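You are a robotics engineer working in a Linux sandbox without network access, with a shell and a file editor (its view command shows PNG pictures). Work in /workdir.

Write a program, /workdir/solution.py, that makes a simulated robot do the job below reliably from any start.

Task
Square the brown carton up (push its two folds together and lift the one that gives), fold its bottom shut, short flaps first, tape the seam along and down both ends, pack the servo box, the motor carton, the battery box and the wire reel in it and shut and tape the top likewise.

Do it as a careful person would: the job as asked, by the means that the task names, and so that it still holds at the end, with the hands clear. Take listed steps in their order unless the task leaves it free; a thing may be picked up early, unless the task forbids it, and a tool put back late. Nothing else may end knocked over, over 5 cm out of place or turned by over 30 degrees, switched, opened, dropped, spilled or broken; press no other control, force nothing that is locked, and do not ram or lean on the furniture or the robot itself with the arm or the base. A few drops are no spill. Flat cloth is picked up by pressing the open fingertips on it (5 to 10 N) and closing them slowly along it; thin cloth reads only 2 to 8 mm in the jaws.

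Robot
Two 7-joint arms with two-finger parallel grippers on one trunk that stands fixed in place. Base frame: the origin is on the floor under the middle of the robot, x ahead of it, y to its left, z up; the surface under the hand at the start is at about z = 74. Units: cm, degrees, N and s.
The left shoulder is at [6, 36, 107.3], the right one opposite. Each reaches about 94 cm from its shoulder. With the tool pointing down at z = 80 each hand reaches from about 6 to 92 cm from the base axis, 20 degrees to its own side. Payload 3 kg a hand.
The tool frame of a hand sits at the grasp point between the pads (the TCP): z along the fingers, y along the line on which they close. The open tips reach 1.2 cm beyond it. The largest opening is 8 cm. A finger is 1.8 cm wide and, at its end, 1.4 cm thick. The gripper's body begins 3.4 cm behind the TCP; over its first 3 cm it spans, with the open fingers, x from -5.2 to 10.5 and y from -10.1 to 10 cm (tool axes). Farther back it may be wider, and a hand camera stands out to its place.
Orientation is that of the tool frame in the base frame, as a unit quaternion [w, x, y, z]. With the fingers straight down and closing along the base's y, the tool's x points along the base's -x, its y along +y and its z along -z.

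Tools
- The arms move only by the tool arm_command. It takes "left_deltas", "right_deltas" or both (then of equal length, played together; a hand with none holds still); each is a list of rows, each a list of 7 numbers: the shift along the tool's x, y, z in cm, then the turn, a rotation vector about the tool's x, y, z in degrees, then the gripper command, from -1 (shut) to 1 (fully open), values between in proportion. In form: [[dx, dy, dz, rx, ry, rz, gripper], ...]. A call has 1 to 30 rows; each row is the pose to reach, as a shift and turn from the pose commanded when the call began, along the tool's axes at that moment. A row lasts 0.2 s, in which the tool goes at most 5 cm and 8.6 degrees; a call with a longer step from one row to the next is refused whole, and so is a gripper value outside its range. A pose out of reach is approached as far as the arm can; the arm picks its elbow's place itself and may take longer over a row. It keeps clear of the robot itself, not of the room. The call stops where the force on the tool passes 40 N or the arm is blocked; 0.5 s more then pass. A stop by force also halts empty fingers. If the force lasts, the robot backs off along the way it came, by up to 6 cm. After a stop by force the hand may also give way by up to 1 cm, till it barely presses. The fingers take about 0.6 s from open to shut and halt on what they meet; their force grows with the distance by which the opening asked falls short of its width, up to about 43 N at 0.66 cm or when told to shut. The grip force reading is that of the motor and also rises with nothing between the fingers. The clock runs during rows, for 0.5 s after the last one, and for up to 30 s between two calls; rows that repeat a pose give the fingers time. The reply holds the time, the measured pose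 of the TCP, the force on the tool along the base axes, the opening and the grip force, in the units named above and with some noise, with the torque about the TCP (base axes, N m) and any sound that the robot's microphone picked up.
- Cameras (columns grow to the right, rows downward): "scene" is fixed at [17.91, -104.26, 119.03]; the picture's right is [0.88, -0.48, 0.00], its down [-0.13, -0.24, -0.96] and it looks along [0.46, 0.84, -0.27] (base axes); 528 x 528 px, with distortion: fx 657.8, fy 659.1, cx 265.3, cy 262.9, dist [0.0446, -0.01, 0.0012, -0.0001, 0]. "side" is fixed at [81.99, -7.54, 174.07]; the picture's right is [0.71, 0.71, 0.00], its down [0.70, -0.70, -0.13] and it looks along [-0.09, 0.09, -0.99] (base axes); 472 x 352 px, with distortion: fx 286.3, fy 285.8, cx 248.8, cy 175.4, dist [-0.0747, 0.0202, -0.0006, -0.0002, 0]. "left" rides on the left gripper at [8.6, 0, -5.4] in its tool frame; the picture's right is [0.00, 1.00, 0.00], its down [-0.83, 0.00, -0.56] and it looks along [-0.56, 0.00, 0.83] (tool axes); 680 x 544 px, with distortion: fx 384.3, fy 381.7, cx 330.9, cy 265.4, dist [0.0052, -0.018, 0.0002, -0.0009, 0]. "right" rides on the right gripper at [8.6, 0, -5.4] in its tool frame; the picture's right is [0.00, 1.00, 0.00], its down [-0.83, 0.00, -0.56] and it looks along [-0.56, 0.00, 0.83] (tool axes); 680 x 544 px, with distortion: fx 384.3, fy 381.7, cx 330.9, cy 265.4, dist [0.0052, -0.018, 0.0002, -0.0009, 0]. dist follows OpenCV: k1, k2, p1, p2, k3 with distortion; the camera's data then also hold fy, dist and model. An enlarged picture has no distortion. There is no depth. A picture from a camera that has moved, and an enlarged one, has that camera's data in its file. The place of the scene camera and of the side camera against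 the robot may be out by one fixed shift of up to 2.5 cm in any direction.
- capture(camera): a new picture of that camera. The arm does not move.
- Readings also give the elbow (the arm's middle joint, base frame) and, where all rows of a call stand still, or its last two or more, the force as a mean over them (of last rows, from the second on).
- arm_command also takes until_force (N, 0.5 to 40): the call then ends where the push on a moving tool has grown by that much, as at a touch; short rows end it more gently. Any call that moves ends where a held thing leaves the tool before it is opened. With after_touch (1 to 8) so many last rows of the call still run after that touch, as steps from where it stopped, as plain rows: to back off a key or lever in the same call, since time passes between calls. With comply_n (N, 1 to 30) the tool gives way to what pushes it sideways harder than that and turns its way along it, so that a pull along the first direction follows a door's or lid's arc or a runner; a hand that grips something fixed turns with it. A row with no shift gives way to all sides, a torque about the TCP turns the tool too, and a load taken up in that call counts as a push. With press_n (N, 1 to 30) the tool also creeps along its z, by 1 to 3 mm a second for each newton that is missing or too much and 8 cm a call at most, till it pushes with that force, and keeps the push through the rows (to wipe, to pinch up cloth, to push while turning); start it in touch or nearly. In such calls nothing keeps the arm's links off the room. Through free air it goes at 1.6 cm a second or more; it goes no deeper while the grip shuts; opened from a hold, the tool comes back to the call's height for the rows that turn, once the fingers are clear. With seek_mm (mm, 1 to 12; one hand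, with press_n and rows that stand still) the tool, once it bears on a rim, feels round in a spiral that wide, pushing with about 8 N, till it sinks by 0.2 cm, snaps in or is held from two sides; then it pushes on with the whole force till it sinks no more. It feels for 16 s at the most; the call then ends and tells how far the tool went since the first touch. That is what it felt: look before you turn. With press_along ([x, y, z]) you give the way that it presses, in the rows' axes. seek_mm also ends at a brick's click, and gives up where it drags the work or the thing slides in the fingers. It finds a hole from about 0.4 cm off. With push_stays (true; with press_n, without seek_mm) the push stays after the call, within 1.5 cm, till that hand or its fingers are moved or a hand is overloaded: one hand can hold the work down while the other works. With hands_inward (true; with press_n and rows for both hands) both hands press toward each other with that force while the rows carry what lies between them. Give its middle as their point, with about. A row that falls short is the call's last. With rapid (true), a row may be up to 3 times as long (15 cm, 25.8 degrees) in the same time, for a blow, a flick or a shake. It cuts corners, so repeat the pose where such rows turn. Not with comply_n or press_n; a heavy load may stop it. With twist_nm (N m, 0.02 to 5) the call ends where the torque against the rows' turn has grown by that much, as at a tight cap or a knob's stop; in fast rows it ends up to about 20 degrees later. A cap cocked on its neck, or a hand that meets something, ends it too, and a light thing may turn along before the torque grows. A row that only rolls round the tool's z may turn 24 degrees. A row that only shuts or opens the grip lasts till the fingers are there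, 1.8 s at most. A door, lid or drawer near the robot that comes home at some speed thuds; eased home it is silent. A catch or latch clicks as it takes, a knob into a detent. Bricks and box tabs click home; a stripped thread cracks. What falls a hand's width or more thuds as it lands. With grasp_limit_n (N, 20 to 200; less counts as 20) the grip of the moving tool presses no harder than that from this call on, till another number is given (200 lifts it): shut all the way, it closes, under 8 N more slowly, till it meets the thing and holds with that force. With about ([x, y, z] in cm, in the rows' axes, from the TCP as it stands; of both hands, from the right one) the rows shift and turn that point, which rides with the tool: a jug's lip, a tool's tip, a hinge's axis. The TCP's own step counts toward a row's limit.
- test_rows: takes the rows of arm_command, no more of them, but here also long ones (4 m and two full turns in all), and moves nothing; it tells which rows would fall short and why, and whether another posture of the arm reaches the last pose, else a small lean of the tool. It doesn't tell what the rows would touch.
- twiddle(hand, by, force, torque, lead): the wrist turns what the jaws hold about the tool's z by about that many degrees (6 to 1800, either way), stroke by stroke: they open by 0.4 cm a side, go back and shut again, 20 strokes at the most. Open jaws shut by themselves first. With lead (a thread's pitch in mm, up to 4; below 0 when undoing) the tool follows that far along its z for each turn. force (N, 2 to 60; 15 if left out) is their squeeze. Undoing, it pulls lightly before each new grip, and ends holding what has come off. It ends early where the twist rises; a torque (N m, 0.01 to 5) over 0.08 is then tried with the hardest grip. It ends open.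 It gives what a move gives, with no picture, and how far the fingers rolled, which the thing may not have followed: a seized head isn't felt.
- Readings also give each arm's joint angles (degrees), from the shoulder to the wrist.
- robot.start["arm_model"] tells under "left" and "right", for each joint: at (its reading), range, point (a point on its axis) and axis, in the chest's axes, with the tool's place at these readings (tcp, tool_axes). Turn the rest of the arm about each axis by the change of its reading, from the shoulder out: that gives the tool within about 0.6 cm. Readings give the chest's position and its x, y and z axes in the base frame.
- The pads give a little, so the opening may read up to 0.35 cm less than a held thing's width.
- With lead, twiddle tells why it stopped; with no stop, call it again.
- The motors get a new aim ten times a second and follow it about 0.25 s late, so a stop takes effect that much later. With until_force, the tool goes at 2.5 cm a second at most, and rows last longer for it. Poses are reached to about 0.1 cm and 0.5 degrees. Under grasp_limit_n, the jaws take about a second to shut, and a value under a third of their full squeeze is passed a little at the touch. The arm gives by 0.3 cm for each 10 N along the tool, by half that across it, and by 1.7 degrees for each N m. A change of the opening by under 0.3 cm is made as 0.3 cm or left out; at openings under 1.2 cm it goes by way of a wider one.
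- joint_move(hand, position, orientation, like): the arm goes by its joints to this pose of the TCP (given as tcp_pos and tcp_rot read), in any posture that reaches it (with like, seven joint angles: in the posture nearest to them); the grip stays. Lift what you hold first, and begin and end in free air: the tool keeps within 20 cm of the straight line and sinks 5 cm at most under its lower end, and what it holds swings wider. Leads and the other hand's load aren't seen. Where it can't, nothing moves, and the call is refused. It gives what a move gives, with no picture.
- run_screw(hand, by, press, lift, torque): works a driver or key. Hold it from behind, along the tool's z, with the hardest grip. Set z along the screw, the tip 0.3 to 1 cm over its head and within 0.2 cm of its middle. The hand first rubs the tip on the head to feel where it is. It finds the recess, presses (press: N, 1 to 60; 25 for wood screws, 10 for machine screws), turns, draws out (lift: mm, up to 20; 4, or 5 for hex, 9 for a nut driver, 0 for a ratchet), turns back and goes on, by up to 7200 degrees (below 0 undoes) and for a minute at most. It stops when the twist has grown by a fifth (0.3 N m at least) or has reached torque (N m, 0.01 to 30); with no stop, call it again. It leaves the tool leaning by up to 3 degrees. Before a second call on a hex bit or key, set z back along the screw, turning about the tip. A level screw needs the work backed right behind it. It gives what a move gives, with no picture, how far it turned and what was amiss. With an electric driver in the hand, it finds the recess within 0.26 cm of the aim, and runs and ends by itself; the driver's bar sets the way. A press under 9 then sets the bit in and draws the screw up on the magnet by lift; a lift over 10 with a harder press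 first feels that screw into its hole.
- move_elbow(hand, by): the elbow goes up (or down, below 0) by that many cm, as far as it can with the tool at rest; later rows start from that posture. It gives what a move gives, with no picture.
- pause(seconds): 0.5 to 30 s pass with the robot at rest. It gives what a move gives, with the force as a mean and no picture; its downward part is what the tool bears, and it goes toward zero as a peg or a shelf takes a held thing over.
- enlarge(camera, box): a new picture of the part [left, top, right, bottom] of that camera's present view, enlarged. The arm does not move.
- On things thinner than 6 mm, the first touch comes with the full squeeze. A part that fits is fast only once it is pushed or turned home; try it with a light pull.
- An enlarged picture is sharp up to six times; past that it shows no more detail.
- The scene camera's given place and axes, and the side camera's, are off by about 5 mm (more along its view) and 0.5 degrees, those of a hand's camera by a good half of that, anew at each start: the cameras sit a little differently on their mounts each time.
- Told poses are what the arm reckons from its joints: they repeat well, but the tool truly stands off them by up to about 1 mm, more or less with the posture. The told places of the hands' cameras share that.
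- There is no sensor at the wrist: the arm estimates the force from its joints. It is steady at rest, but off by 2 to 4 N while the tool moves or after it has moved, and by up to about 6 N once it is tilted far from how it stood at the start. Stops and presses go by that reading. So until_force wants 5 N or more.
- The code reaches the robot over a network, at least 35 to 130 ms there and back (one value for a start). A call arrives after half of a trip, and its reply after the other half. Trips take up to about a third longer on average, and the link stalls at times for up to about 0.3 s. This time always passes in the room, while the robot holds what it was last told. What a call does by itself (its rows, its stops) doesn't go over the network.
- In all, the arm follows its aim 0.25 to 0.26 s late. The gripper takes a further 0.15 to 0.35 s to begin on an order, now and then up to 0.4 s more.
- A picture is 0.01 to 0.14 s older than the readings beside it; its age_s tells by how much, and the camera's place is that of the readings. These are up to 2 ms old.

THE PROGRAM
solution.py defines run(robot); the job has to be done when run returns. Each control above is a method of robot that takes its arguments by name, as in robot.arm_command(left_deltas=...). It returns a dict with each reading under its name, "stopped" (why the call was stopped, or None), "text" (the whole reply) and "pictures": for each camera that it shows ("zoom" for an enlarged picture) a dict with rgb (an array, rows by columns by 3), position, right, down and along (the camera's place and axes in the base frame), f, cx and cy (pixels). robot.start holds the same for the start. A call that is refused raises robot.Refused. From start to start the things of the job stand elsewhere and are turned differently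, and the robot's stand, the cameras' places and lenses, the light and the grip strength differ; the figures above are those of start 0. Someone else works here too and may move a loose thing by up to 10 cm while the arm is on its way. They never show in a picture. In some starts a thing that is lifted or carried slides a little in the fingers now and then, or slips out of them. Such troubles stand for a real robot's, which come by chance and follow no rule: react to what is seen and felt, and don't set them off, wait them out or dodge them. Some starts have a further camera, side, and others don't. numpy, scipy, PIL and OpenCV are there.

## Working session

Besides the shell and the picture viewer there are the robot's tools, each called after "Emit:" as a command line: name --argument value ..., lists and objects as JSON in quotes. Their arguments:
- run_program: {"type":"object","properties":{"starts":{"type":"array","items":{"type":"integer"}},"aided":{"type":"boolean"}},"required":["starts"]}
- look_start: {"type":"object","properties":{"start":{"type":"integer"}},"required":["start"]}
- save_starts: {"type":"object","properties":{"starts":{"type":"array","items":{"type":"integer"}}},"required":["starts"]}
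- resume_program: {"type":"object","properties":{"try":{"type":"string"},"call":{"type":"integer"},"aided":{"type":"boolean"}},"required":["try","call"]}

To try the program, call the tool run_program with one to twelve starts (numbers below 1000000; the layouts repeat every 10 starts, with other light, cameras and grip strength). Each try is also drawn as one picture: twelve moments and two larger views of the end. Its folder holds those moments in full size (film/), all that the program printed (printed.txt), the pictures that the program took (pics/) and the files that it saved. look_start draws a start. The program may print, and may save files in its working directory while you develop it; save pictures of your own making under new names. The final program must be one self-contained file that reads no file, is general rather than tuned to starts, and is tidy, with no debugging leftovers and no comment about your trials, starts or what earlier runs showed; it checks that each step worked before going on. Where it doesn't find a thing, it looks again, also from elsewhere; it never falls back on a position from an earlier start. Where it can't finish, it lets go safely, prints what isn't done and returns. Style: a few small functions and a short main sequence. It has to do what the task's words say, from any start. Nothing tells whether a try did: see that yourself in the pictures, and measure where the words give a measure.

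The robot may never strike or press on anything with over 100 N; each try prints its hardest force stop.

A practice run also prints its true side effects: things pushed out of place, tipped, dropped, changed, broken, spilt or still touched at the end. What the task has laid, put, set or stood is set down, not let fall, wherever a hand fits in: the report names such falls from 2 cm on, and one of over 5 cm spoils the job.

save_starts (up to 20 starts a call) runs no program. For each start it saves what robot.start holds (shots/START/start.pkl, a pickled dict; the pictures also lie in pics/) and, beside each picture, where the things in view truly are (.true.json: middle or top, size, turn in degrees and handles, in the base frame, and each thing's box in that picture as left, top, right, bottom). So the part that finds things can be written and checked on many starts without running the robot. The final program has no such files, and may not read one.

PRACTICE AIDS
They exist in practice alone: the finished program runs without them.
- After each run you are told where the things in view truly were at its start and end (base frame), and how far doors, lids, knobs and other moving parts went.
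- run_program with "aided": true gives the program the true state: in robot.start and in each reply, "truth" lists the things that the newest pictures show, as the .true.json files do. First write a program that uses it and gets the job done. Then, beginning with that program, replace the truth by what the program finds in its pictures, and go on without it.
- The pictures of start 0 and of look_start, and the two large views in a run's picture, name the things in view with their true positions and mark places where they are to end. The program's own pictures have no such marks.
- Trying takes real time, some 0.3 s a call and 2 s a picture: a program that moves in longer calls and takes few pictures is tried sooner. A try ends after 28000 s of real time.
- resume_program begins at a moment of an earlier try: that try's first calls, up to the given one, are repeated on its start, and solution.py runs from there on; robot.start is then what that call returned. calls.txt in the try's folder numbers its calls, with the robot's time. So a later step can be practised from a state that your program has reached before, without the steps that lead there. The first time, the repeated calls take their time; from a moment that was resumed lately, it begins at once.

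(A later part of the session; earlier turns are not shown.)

View /workdir/tmp/all_scene.png

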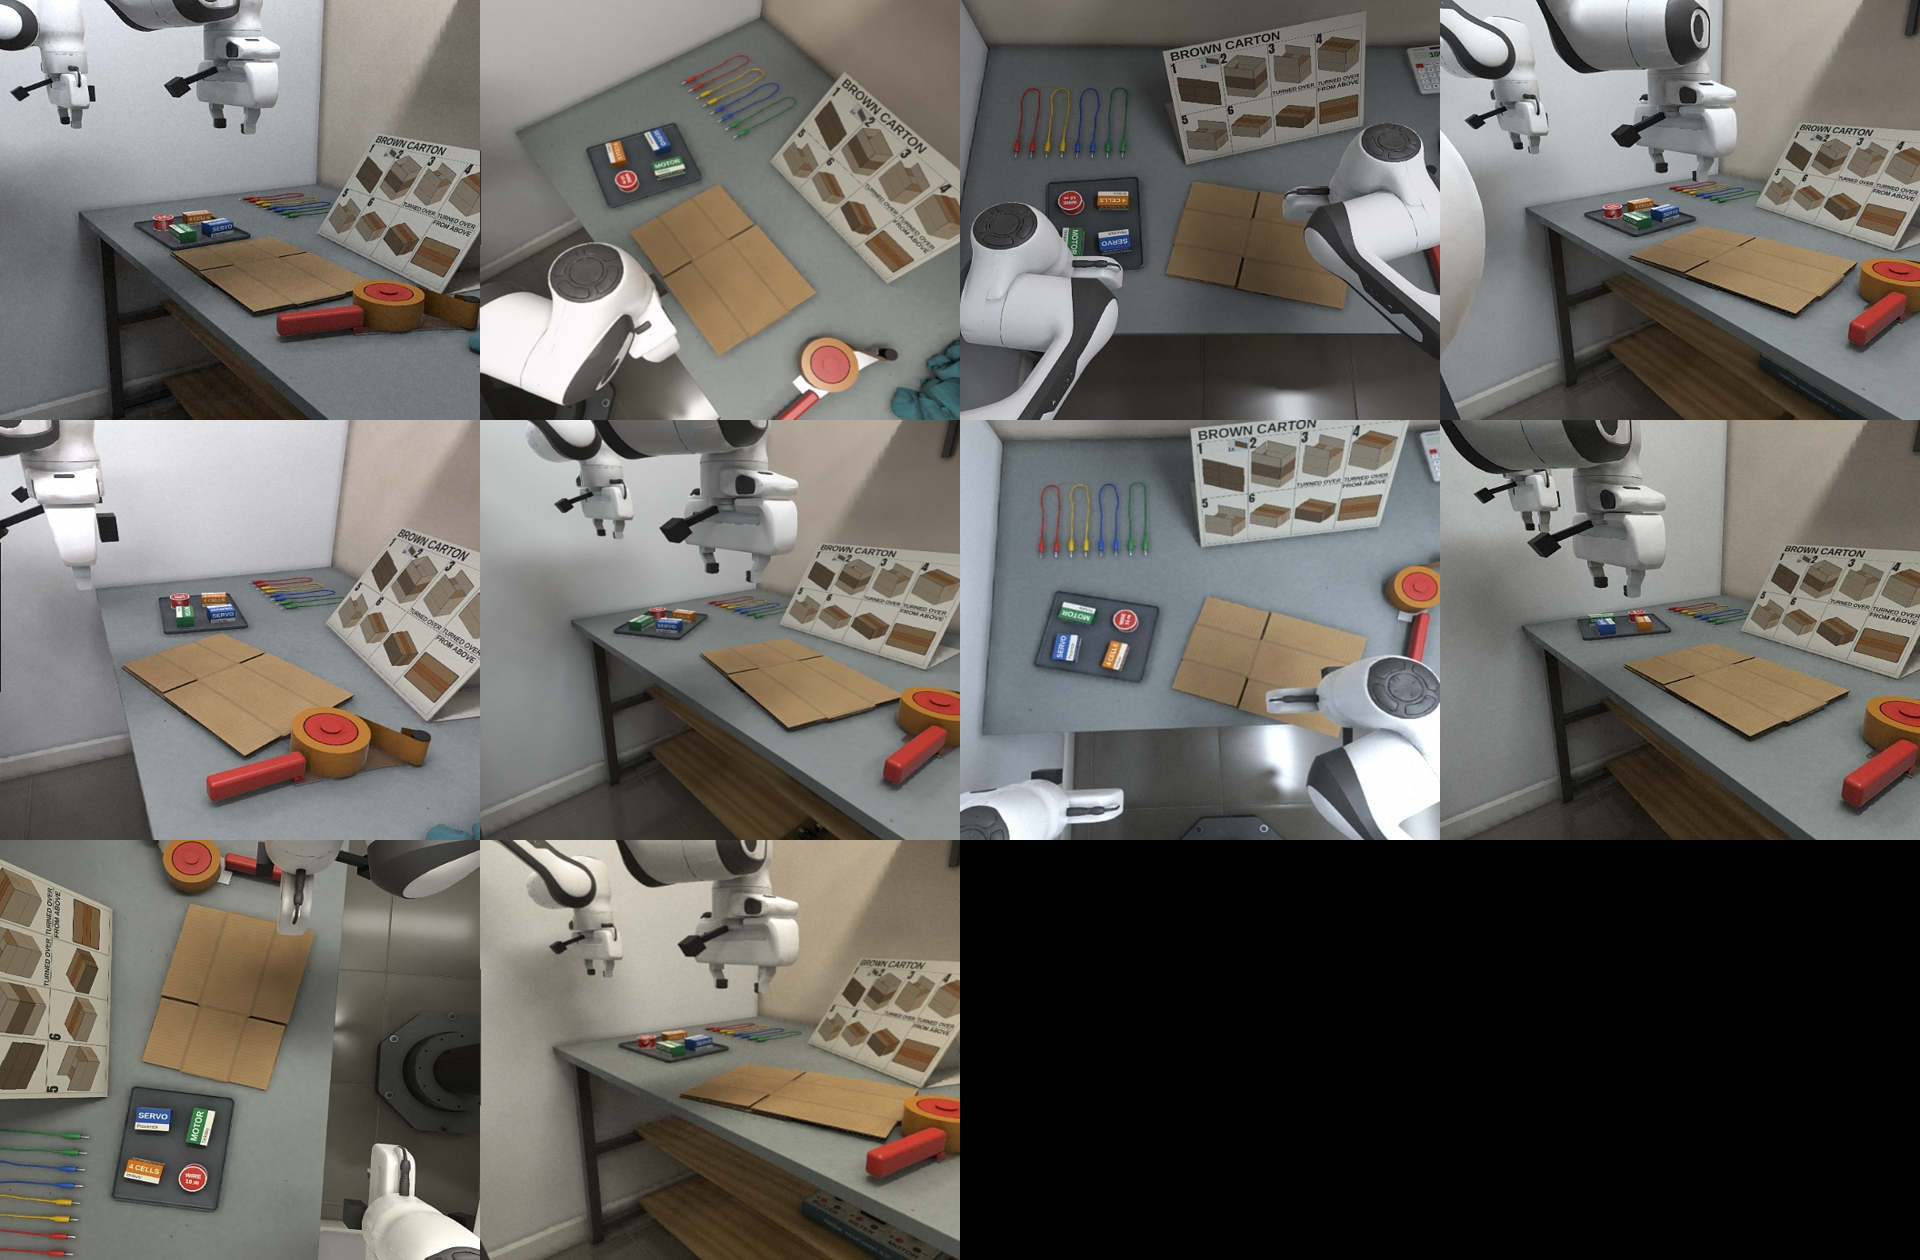

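View /workdir/tmp/all_right.png

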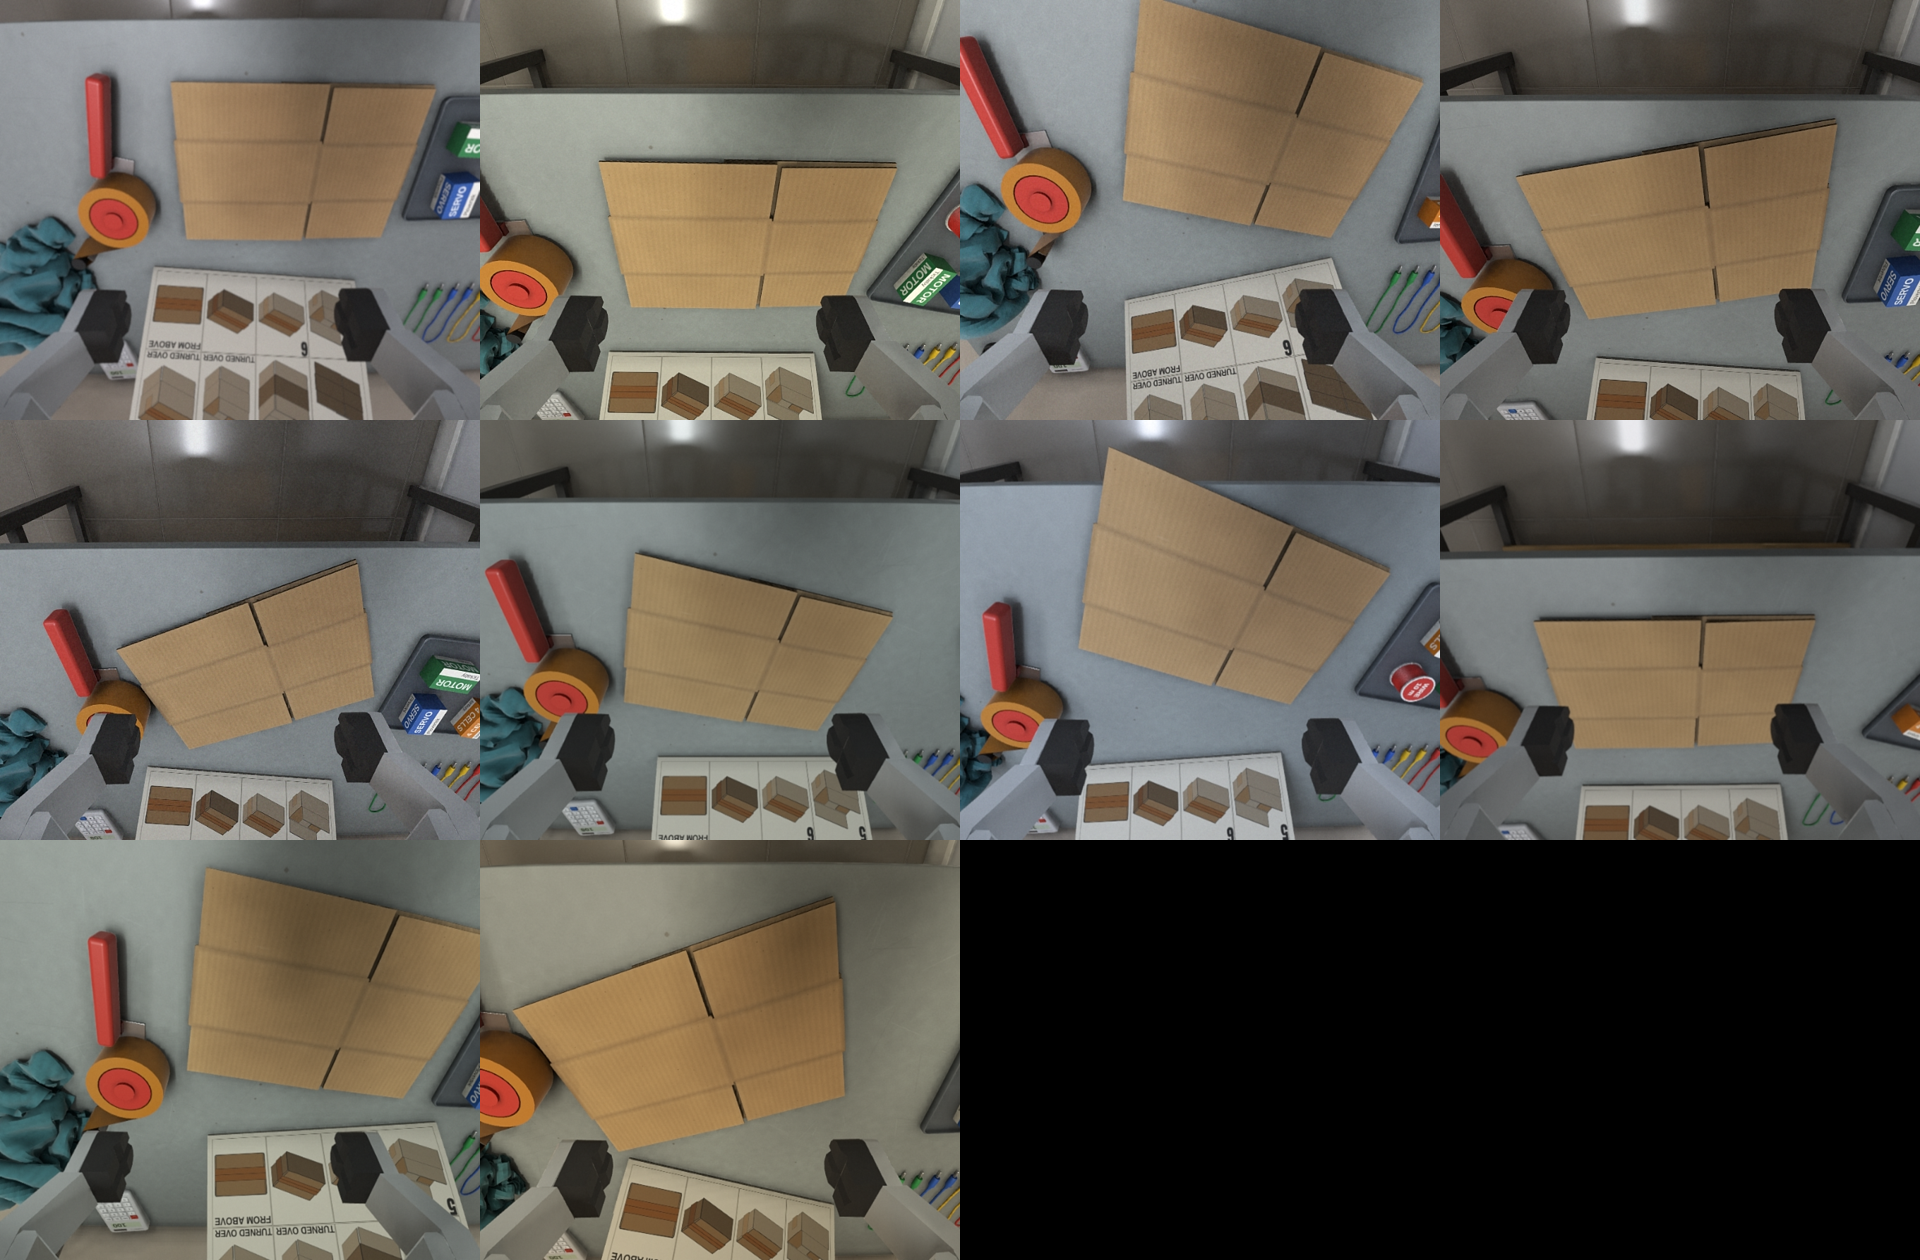

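View /workdir/tmp/all_left.png

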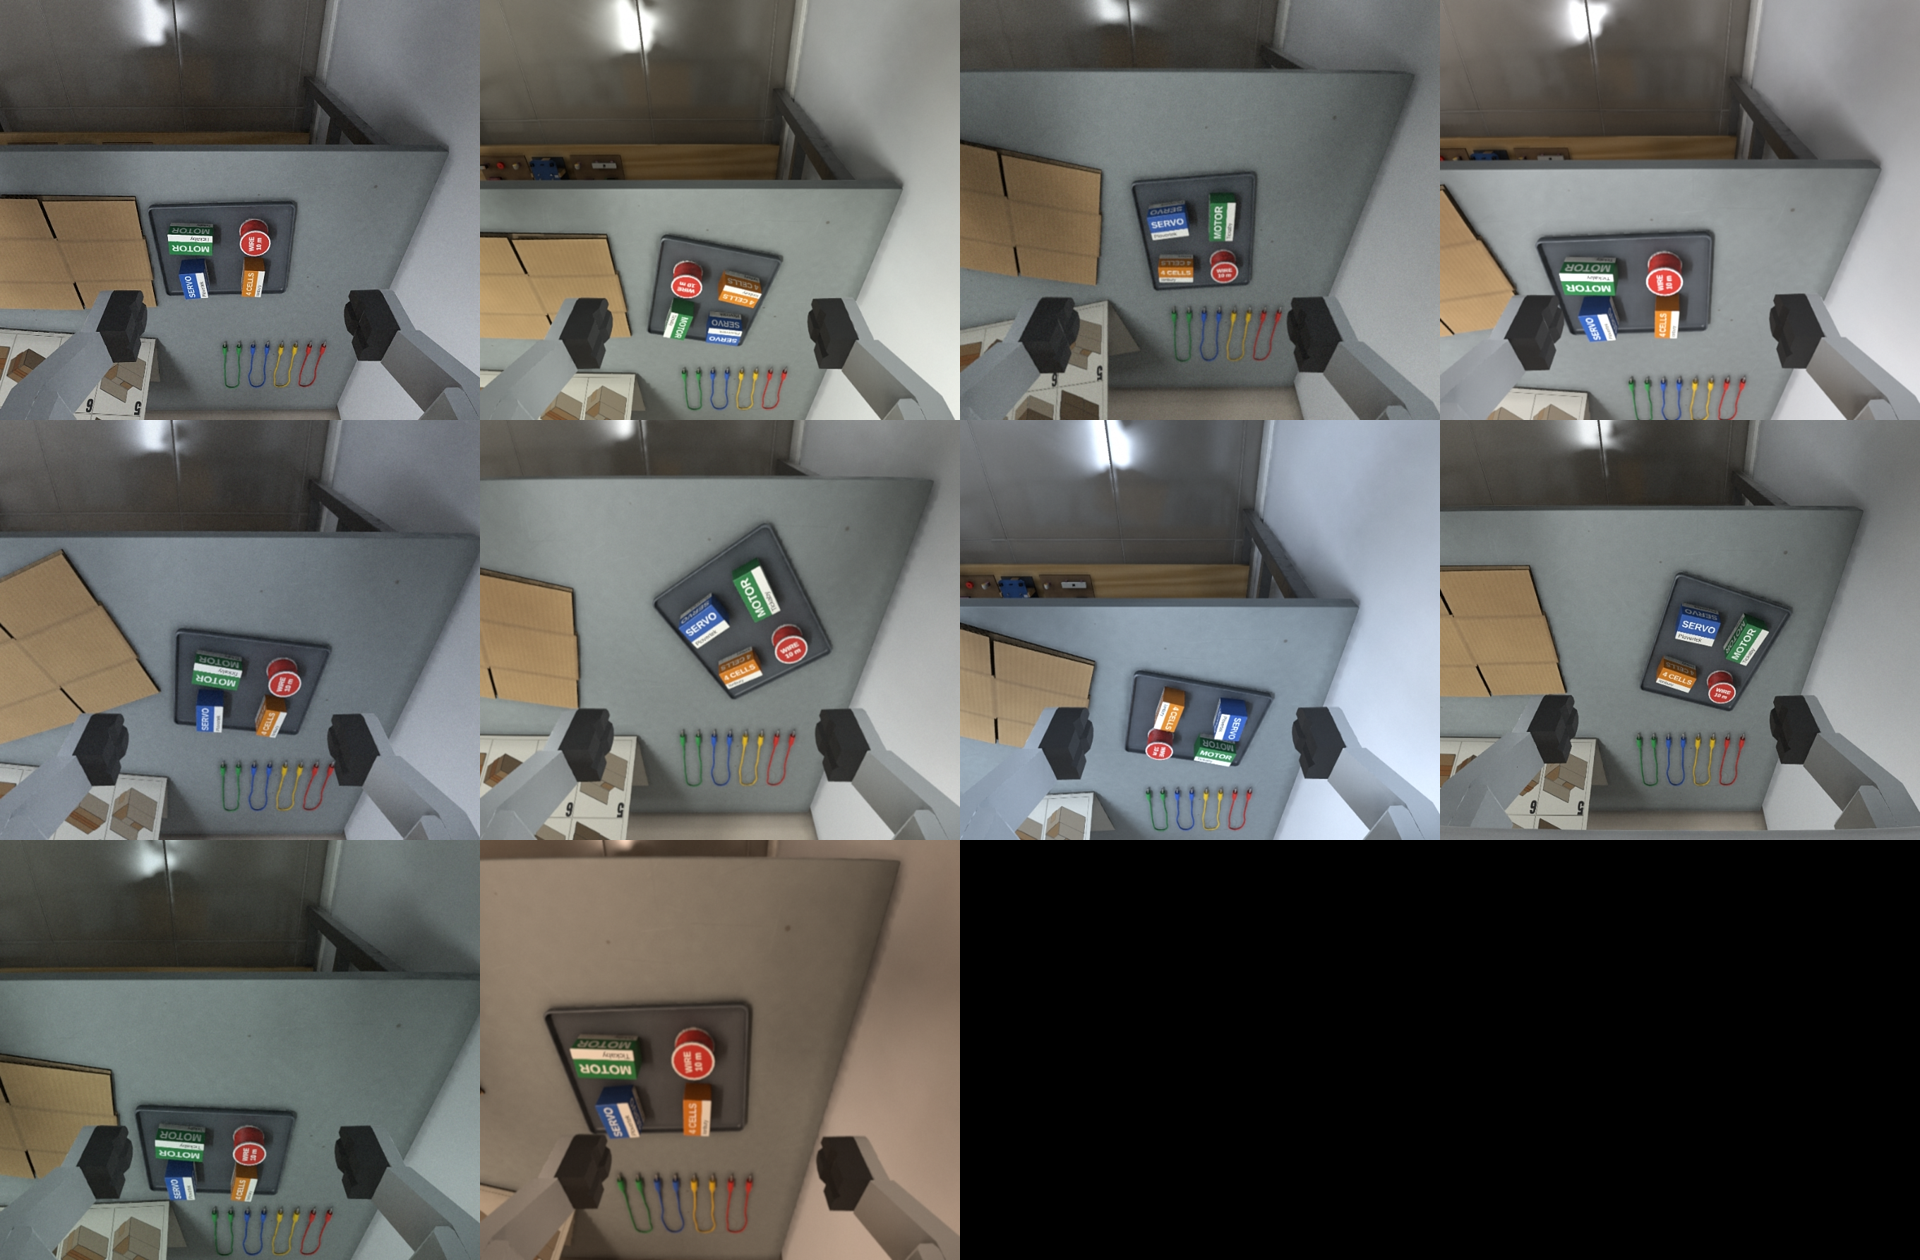

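```bash
python3 -c "import mujoco; print(mujoco.__version__)"; python3 -m pip list 2>/dev/null | head -50
```

```text
3.10.0
```

```bash
cd /workdir; mkdir -p dev; cat > dev/lib0.py <<'E'
import numpy as np, cv2, os, sys, pickle
from scipy.spatial.transform import Rotation as Rot, Slerp
from PIL import Image
np.set_printoptions(precision=2, suppress=True, linewidth=200)
A = lambda *v: np.array(v, float)
def unit(v):
    v = np.asarray(v, float); return v/np.linalg.norm(v)
def q2R(q): return Rot.from_quat([q[1], q[2], q[3], q[0]]).as_matrix()
def R2q(R):
    q = Rot.from_matrix(R).as_quat(); return [float(q[3]), float(q[0]), float(q[1]), float(q[2])]
def rot(axis, deg): return Rot.from_rotvec(unit(axis)*np.radians(deg)).as_matrix()
X, Y, Z = np.eye(3)
DOWN = np.diag([-1., 1, -1])
def frame(z, x):
    z = unit(z); x = unit(x - z*(z@x)); return np.column_stack([x, np.cross(z, x), z])
class Bot:
    def __init__(s, robot):
        s.r = robot; s.last = robot.start; s.n = 0
        s.cmd = {h: s.pose(h) for h in ('left', 'right')}
        s.g = {h: s.last[h+'_finger_gap']/4-1 for h in ('left', 'right')}
    def pose(s, h): return np.array(s.last[h+'_tcp_pos'], float), q2R(s.last[h+'_tcp_rot'])
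    def go(s, h, p, R=None, g=None, step=4.5, turn=8, **kw):
        p0, R0 = s.cmd[h]; p = np.asarray(p, float); R = R0 if R is None else R
        if g is not None: s.g[h] = g
        rv = Rot.from_matrix(R0.T@R).as_rotvec(degrees=True); d = R0.T@(p-p0)
        n = int(max(1, np.ceil(np.linalg.norm(d)/step), np.ceil(np.linalg.norm(rv)/turn)))
        if n > 30:
            s.go(h, (p0+p)/2, R0@Rot.from_rotvec(rv/2, degrees=True).as_matrix(), g, step, turn, **kw)
            return s.go(h, p, R, g, step, turn, **kw)
        rows = [[*map(float, d*k/n), *map(float, rv*k/n), s.g[h]] for k in range(1, n+1)]
        s.last = s.r.arm_command(**{h+'_deltas': rows}, **kw)
        s.cmd[h] = (p, R) if not s.last['stopped'] else s.pose(h)
        print(h, 'go', p, '->', s.pose(h)[0], s.last['stopped'], s.last[h+'_force'], s.last[h+'_joint angles'])
        return s.last
    def snap(s, cam, name, box=None):
        r = s.r.capture(camera=cam) if box is None else s.r.enlarge(camera=cam, box=box)
        pic = r['pictures'][cam if box is None else 'zoom']
        Image.fromarray(pic['rgb']).save(name+'.png')
        pickle.dump(pic, open(name+'.pkl', 'wb'))
        return pic
E
cat > dev/e1.py <<'E'
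def run(robot):
    b = Bot(robot)
    print(os.getcwd(), os.listdir('.'), sys.executable)
    print(robot.start.get('truth'))
    r = b.go('right', A(70, -40, 102), DOWN)
    print(r['text']); print(r.keys())
    b.snap('right', 'gun_top')
    b.snap('right', 'gun_top_z', [180, 90, 480, 390])
    b.go('right', A(80, -40, 92), DOWN)
    b.snap('right', 'gun_top2')
    b.go('right', A(86, -40, 92), rot(Y, 25)@DOWN)
    b.snap('right', 'gun_top3')
    b.go('right', A(80, -32, 88), rot(Z, -90)@DOWN)
    b.snap('right', 'gun_top4')
    b.go('right', A(80, -46, 88), rot(Z, 90)@DOWN)
    b.snap('right', 'gun_top5')
    b.go('right', A(75, -10, 105), rot(Y, -25)@DOWN)
    b.snap('right', 'board')
    b.snap('right', 'board_z', [150, 50, 550, 370])
    b.snap('scene', 'scene_z', [340, 330, 528, 480])
    b.go('right', A(63, -22, 108), DOWN)
E
cat dev/lib0.py dev/e1.py > solution.py
```

```text
(no output)
```

Emit:
run_program --starts '[0]' --aided true

```text
start 0: the program ran to its end; ended at 21 s after 16 calls; force stops 0; side effects: none; picture: runs/002_start0/film.png
truly, at the start (base frame, cm): brown carton middle [75.6, -4.7, 74.2], turned -91.0 degrees; servo box middle [78.6, 14.7, 76.1], turned -175.0 degrees; brown carton inside top [71.1, -4.7, 81.8], turned -91.0 degrees; motor carton middle [69.8, 14.8, 75.9], turned -93.0 degrees; battery box middle [78.4, 25.4, 76.0], turned 176.0 degrees; wire reel middle [69.4, 25.4, 76.0], turned -179.0 degrees; brown carton back bottom flap middle [66.4, -19.6, 75.1], turned to 0.0 degrees (shut 90.0, open 0.0); brown carton right bottom flap middle [66.8, -23.1, 74.4], turned to -0.0 degrees (shut 90.0, open 0.0); brown carton back wall middle [75.3, -19.7, 75.1], turned to 178.0 degrees (shut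 90.0, open 0.0); brown carton right wall middle [75.3, -23.2, 74.4], turned to 2.0 degrees (shut 90.0, open 0.0); brown carton front bottom flap middle [66.7, -4.6, 74.2], turned to 0.0 degrees (shut 90.0, open 0.0); brown carton back top flap middle [84.2, -19.9, 75.1], turned to 0.0 degrees (shut 90.0, open 0.0); brown carton right top flap middle [83.8, -23.4, 74.4], turned to -0.0 degrees (shut 90.0, open 0.0); brown carton left bottom flap middle [67.1, -1.1, 74.8], turned to 0.0 degrees (shut 90.0, open 0.0); red tape gun middle [76.7, -40.8, 76.9], turned -14.0 degrees; spares tray middle [74.1, 20.1, 74.6], turned -179.0 degrees
truly, at the end (base frame, cm): brown carton middle [75.6, -4.7, 74.2], turned -91.0 degrees; servo box middle [78.6, 14.7, 76.1], turned -175.0 degrees; brown carton inside top [71.1, -4.7, 81.8], turned -91.0 degrees; motor carton middle [69.8, 14.8, 75.9], turned -93.0 degrees; battery box middle [78.4, 25.4, 76.0], turned 176.0 degrees; wire reel middle [69.4, 25.4, 76.0], turned -179.0 degrees; brown carton back bottom flap middle [66.4, -19.6, 75.1], turned to 0.0 degrees (shut 90.0, open 0.0); brown carton right bottom flap middle [66.8, -23.1, 74.4], turned to -0.0 degrees (shut 90.0, open 0.0); brown carton back wall middle [75.3, -19.7, 75.1], turned to 178.0 degrees (shut 90.0, open 0.0); brown carton right wall middle [75.3, -23.2, 74.4], turned to 2.0 degrees (shut 90.0, open 0.0); brown carton front bottom flap middle [66.7, -4.6, 74.2], turned to 0.0 degrees (shut 90.0, open 0.0); brown carton left bottom flap middle [67.1, -1.1, 74.8], turned to 0.0 degrees (shut 90.0, open 0.0); brown carton back top flap middle [84.2, -19.9, 75.1], turned to 0.0 degrees (shut 90.0, open 0.0); brown carton right top flap middle [83.8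, -23.4, 74.4], turned to -0.0 degrees (shut 90.0, open 0.0); red tape gun middle [76.7, -40.8, 76.9], turned -14.0 degrees; brown carton left wall middle [75.6, -1.2, 74.8], turned to 2.0 degrees (shut 90.0, open 0.0)
truly, parts that move: brown carton back bottom flap turns from 90 (shut) to 0 (open) degrees: 0 at the start, 0 to 0 on the way, 0 at the end; brown carton right bottom flap turns from 90 (shut) to 0 (open) degrees: -0 at the start, -0 to -0 on the way, -0 at the end; brown carton back wall turns from 90 (shut) to 0 (open) degrees: 178 at the start, 178 to 178 on the way, 178 at the end; brown carton right wall turns from 90 (shut) to 0 (open) degrees: 2 at the start, 2 to 2 on the way, 2 at the end; brown carton front bottom flap turns from 90 (shut) to 0 (open) degrees: 0 at the start, 0 to 0 on the way, 0 at the end; brown carton back top flap turns from 90 (shut) to 0 (open) degrees: 0 at the start, 0 to 0 on the way, 0 at the end; brown carton right top flap turns from 90 (shut) to 0 (open) degrees: -0 at the start, -0 to -0 on the way, -0 at the end; brown carton left bottom flap turns from 90 (shut) to 0 (open) degrees: 0 at the start, 0 to 0 on the way, 0 at the end
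, -1.1, 74.8], 'handles': [[64.1, -3.4, 74.9]], 'moves': 'turns', 'axis': [-0.02, -1.0, 0.03], 'pivot': [71.0, -1.1, 74.8], 'now': 0.0, 'shut_open': [90.0, 0.0]}, {'name': 'red tape gun', 'centre': [76.7, -40.8, 76.9], 'size': [30.7, 12.5, 5.8], 'yaw': -14.0, 'tilt': 0, 'foot_top_z': [74.0, 79.8], 'handles': [[67.2, -40.3, 76.9]]}, {'name': 'spares tray', 'centre': [74.1, 20.1, 74.6], 'size': [20.0, 24.0, 1.2], 'yaw': -179.0, 'tilt': 0, 'foot_top_z': [74.0, 75.2]}]
right go [ 70. -40. 102.] -> [ 69.99 -39.96 102.07] None [-1.6, 1.2, -0.6] [-1.6, 18.7, -2.3, 101.0, 1.0, 60.4, -4.3]
time_s: 1.6
left_tcp_pos: [48.58, 22.29, 105.2]
left_tcp_rot: [0.0, 0.001, 1.0, 0.0]
left_force: [-0.8, -1.1, -0.9]
left_moment: [0.16, -0.11, -0.02]
left_finger_gap: 8.0
left_gripper_force: 0.2
left_joint angles: [8.2, -16.1, 9.3, 139.0, 3.1, 56.9, 15.4]
left_elbow: [4.9, 34.81, 139.9]
right_tcp_pos: [69.99, -39.96, 102.07]
right_tcp_rot: [-0.001, -0.001, 1.0, 0.002]
right_force: [-1.6, 1.2, -0.6]
right_moment: [-0.15, -0.29, -0.01]
right_finger_gap: 8.0
right_gripper_force: 0.1
right_joint angles: [-1.6, 18.7, -2.3, 101.0, 1.0, 60.4, -4.3]
right_elbow: [23.89, -36.78, 134.6]
right joints allow a turn about the tool's z of: [130.0, -210.0]
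chest position: [-0.03, 0.02, 107.29]
chest axes: [[1.0, -0.0001, 0.0002], [0.0001, 1.0, -0.0002], [-0.0002, 0.0002, 1.0]]
dict_keys(['stopped', 'text', 'time_s', 'left_tcp_pos', 'left_tcp_rot', 'left_force', 'left_moment', 'left_finger_gap', 'left_gripper_force', 'left_joint angles', 'left_elbow', 'right_tcp_pos', 'right_tcp_rot', 'right_force', 'right_moment', 'right_finger_gap', 'right_gripper_force', 'right_joint angles', 'right_elbow', "right joints allow a turn about the tool's z of", 'chest position', 'chest axes', 'truth', 'pictures'])
right go [ 80. -40.  92.] -> [ 79.99 -40.02  91.96] None [-0.2, 1.3, 0.5] [-1.8, 43.8, -1.8, 75.7, 1.4, 60.7, -3.8]
right go [ 86. -40.  92.] -> [ 82.41 -39.96  91.97] None [-0.1, 1.8, -1.4] [-2.2, 65.9, -1.8, 34.4, 1.1, 89.8, -3.1]
right go [ 80. -32.  88.] -> [ 77.61 -32.02  86.62] None [-0.2, -0.4, -1.4] [18.4, 39.3, -16.3, 99.3, 17.7, 28.6, 82.5]
right go [ 80. -46.  88.] -> [ 77.61 -45.95  86.58] None [-1.1, 0.8, -0.3] [-26.8, 41.2, 20.6, 97.3, -20.6, 30.3, -86.0]
right go [ 75. -10. 105.] -> [ 68.49 -10.05 101.65] None [-1.6, 0.9, 0.4] [54.6, 17.9, -35.0, 120.1, -33.0, 9.5, 55.0]
right go [ 63. -22. 108.] -> [ 56.13 -22.05 101.43] None [0.5, 0.1, -0.6] [44.3, -7.1, -28.3, 139.3, -13.4, 33.3, 26.1]
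```

```bash
cd /workdir; ls -R runs/002_start0; cat runs/002_start0/calls.txt; head -c 600 runs/002_start0/printed.txt
```

```text
runs/002_start0:
board.pkl
board.png
board_z.pkl
board_z.png
calls.txt
film
film.png
gun_top.pkl
gun_top.png
gun_top2.pkl
gun_top2.png
gun_top3.pkl
gun_top3.png
gun_top4.pkl
gun_top4.png
gun_top5.pkl
gun_top5.png
gun_top_z.pkl
gun_top_z.png
pics
printed.txt
scene_z.pkl
scene_z.png
solution.py

runs/002_start0/film:
00_0s.png
01_0s.png
02_5s.png
03_5s.png
04_5s.png
05_14s.png
06_14s.png
07_21s.png
08_21s.png
09_21s.png
10_21s.png
11_21s.png

runs/002_start0/pics:
000_left.json
000_left.png
000_right.json
000_right.png
000_scene.json
000_scene.png
000_side.json
000_side.png
002_right.json
002_right.png
003_zoom.json
003_zoom.png
005_right.json
005_right.png
008_right.json
008_right.png
010_right.json
010_right.png
013_right.json
013_right.png
015_right.json
015_right.png
016_zoom.json
016_zoom.png
017_zoom.json
017_zoom.png
1 1.6 s arm_command
2 1.6 s capture
3 2.0 s enlarge
4 3.8 s arm_command
5 3.9 s capture
6 5.4 s arm_command
7 5.6 s capture
8 8.9 s arm_command
9 8.9 s capture
10 14.3 s arm_command
11 14.4 s capture
12 18.5 s arm_command
13 18.5 s capture
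14 18.9 s enlarge
15 19.3 s enlarge
16 20.8 s arm_command
[{'name': 'brown carton', 'centre': [75.6, -4.7, 74.2], 'size': [22.0, 10.1, 0.4], 'yaw': -91.0, 'tilt': 0, 'foot_top_z': [74.0, 74.3]}, {'name': 'servo box', 'centre': [78.6, 14.7, 76.1], 'size': [6.2, 4.4, 3.4], 'yaw': -175.0, 'tilt': 0, 'foot_top_z': [74.4, 77.8]}, {'name': 'brown carton inside', 'top': [71.1, -4.7, 81.8], 'size': [20.8, 13.8], 'yaw': -91.0}, {'name': 'motor carton', 'centre': [69.8, 14.8, 75.9], 'size': [7.2, 4.0, 3.0], '
```

```bash
cd /workdir; cat > dev/mont.py <<'E'
import sys
from PIL import Image
out=sys.argv[1]; cols=int(sys.argv[2]); w=int(sys.argv[3]); fs=sys.argv[4:]
ims=[Image.open(f).convert('RGB') for f in fs]
ims=[im.resize((w,int(im.height*w/im.width)),Image.LANCZOS) for im in ims]
h=max(im.height for im in ims)
W=Image.new('RGB',(w*cols,h*((len(ims)+cols-1)//cols)))
for i,im in enumerate(ims): W.paste(im,((i%cols)*w,(i//cols)*h))
W.save(out)
E
cd runs/002_start0; python3 ../../dev/mont.py /workdir/tmp/m.png 3 660 gun_top.png gun_top_z.png gun_top2.png gun_top3.png gun_top4.png gun_top5.png board.png board_z.png scene_z.png
```

```text
(no output)
```

View /workdir/tmp/m.png

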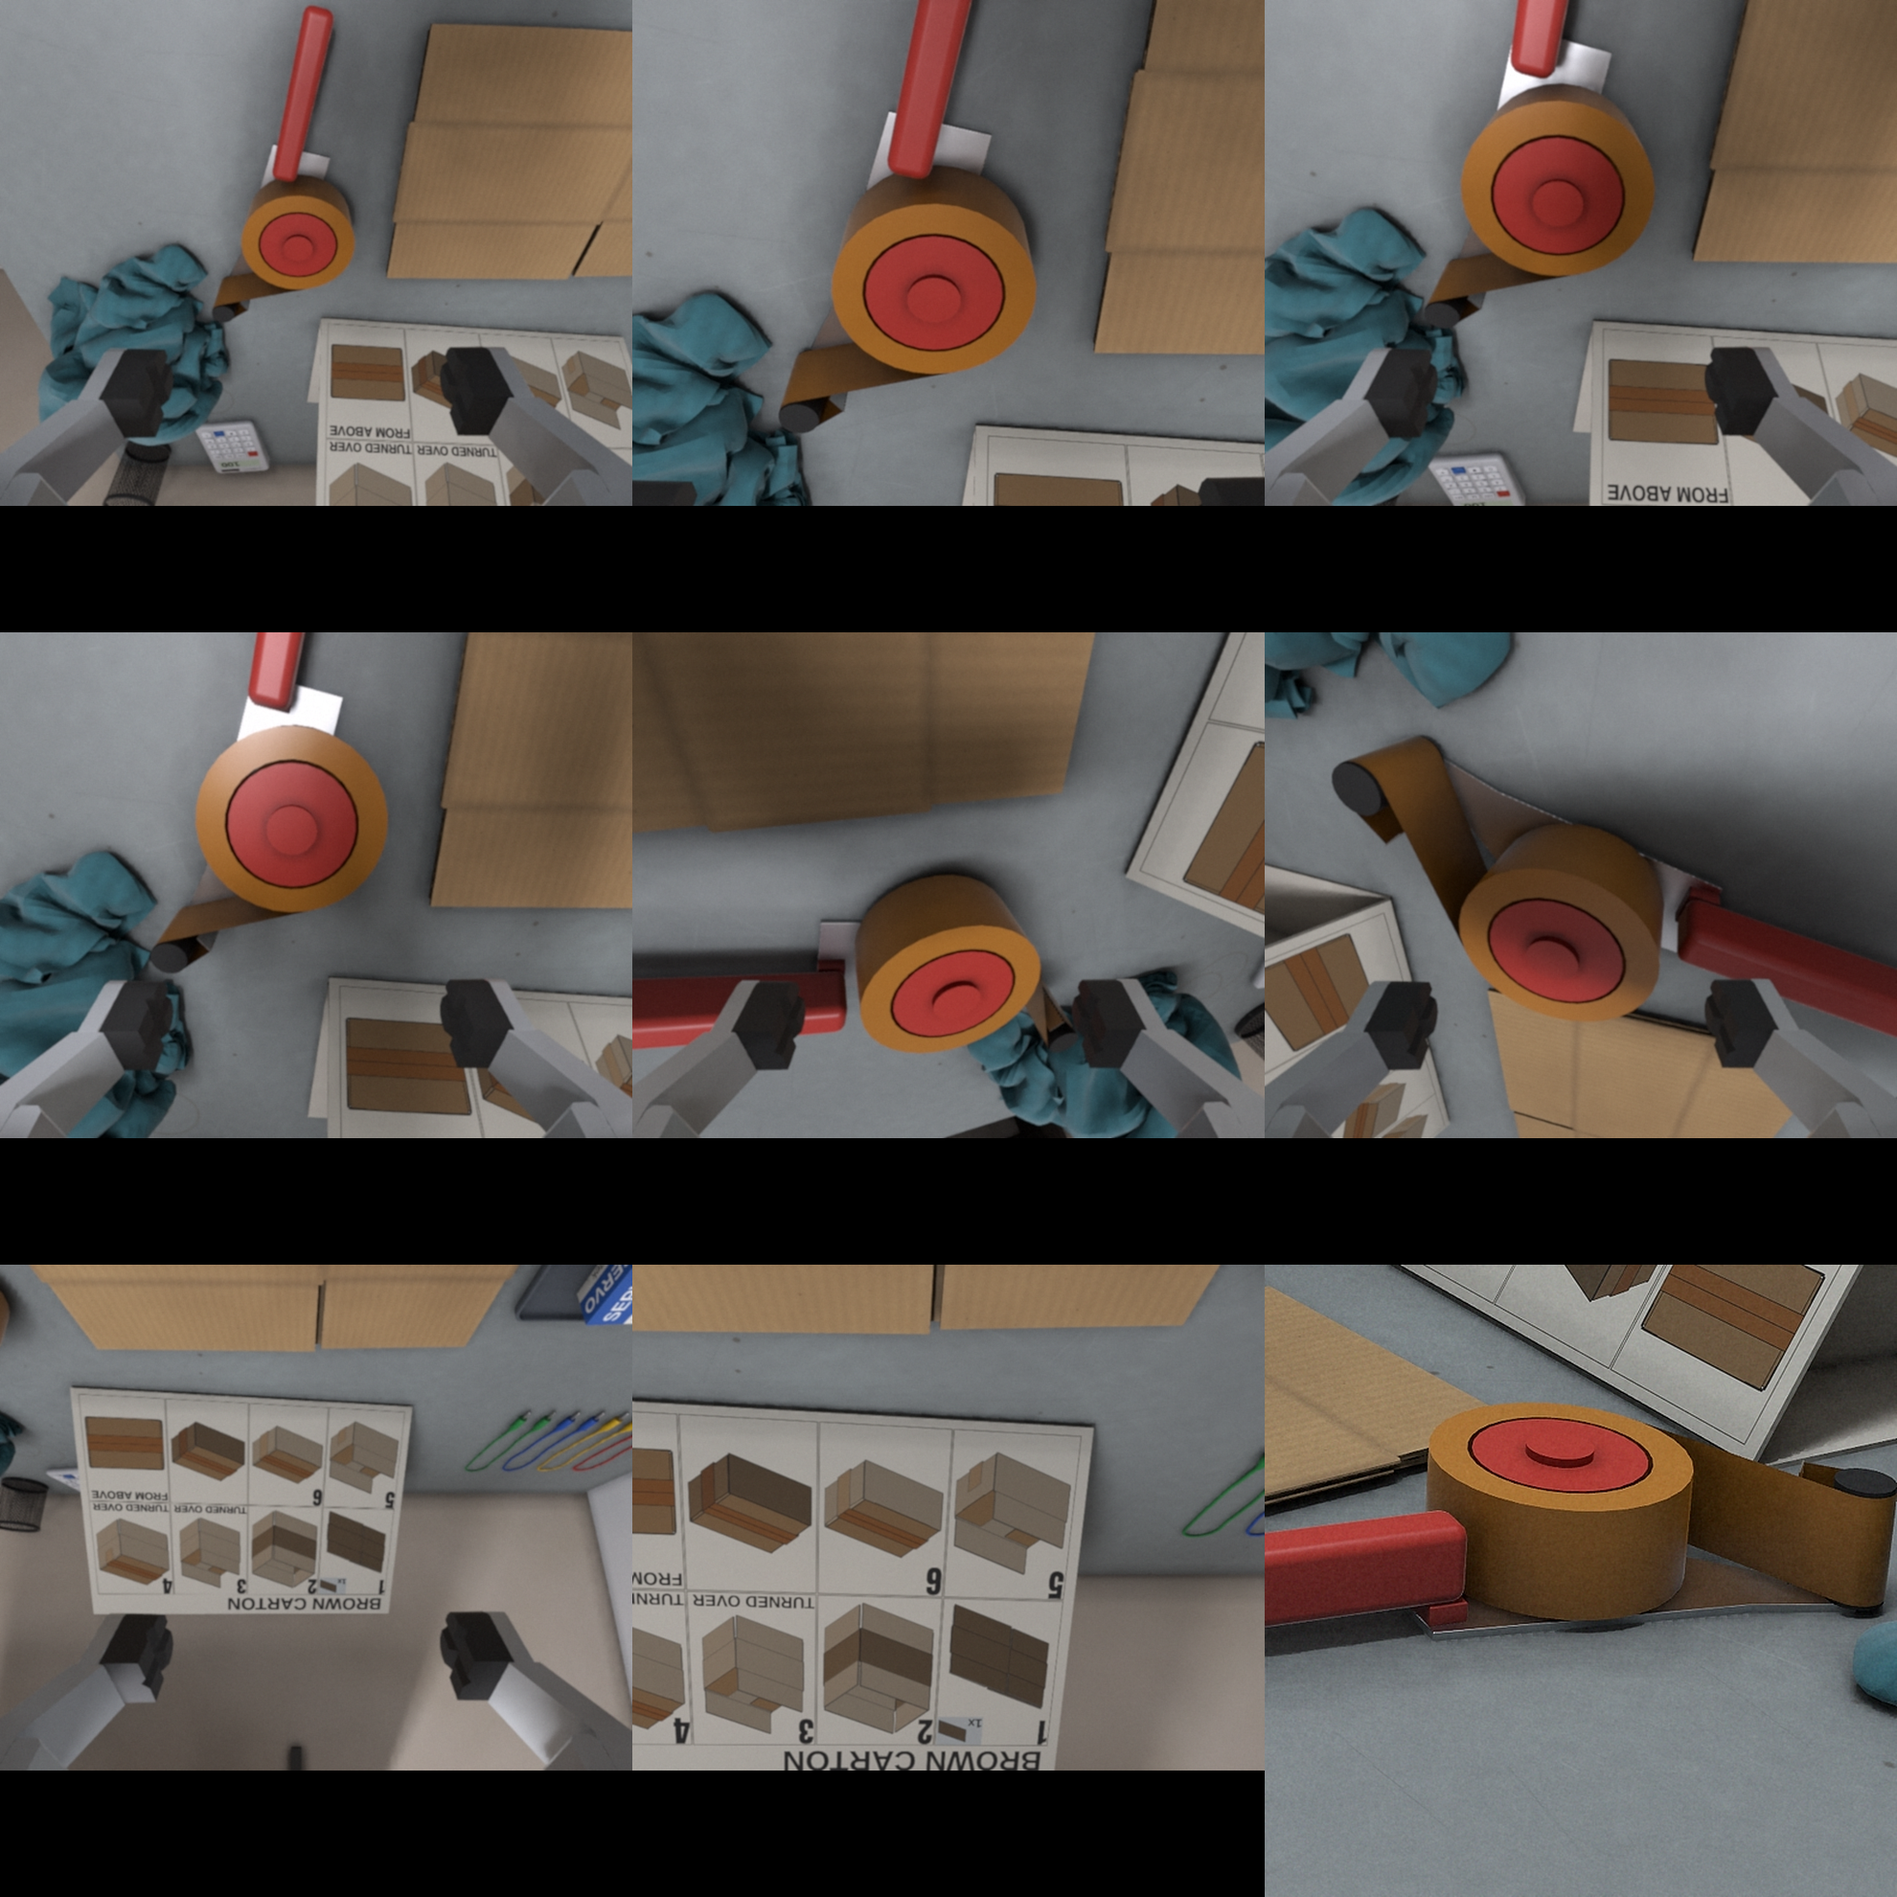

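```bash
cd /workdir; cat >> dev/lib0.py <<'E'
def project(pic, P):
    d = np.atleast_2d(P)-pic['position']
    x = d@pic['right']/(d@pic['along']); y = d@pic['down']/(d@pic['along'])
    k1, k2, p1, p2, k3 = pic.get('dist', np.zeros(5)); r2 = x*x+y*y
    f = 1+k1*r2+k2*r2**2+k3*r2**3
    xd = x*f+2*p1*x*y+p2*(r2+2*x*x); yd = y*f+p1*(r2+2*y*y)+2*p2*x*y
    return np.column_stack([pic['cx']+pic['f']*xd, pic['cy']+pic.get('fy', pic['f'])*yd])
def rays(pic, uv):
    K = np.array([[pic['f'], 0, pic['cx']], [0, pic.get('fy', pic['f']), pic['cy']], [0, 0, 1]], float)
    n = cv2.undistortPoints(np.asarray(uv, float).reshape(-1, 1, 2), K, np.asarray(pic.get('dist', np.zeros(5)), float)).reshape(-1, 2)
    return n[:, :1]*pic['right']+n[:, 1:]*pic['down']+pic['along']
def onz(pic, uv, z):
    d = rays(pic, uv); return pic['position']+d*((z-pic['position'][2])/d[:, 2])[:, None]
def zoom_at(b, cam, P, half, name):
    pic = b.snap(cam, name+'_full'); u, v = project(pic, P)[0]; h, w = pic['rgb'].shape[:2]
    u = np.clip(u, half, w-half); v = np.clip(v, half, h-half)
    return b.snap(cam, name, [int(u-half), int(v-half), int(u+half), int(v+half)])
E
cat > dev/e1.py <<'E'
def run(robot):
    b = Bot(robot)
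    N = A(89.5, -47, 77)
    b.go('right', A(75, -44, 100), DOWN)
    b.go('right', A(84, -47, 90), DOWN)
    zoom_at(b, 'right', N, 70, 'n1')
    b.go('right', A(80, -47, 92), rot(Z, 180)@DOWN@rot(Z, 90))
    b.go('right', A(80, -47, 90), rot(Z, 180)@DOWN@rot(Z, 0.1))
    zoom_at(b, 'right', N, 70, 'n2')
    b.go('right', A(84, -45, 88), rot(Z, 180)@DOWN@rot(Z, 0.1))
    zoom_at(b, 'right', N, 70, 'n3')
    b.go('right', A(86, -40, 88), rot(Z, 180)@DOWN@rot(Z, 45))
    zoom_at(b, 'right', N, 70, 'n4')
    b.go('right', A(86, -40, 88), rot(Z, 180)@DOWN@rot(Z, 90))
    zoom_at(b, 'right', N, 70, 'n5')
    b.go('right', A(63, -22, 108), DOWN)
    b.go('right', A(63, -22, 108), DOWN)
    zoom_at(b, 'side', A(105,-15,85), 70, 'n6')
E
cat dev/lib0.py dev/e1.py > solution.py
```

```text
(no output)
```

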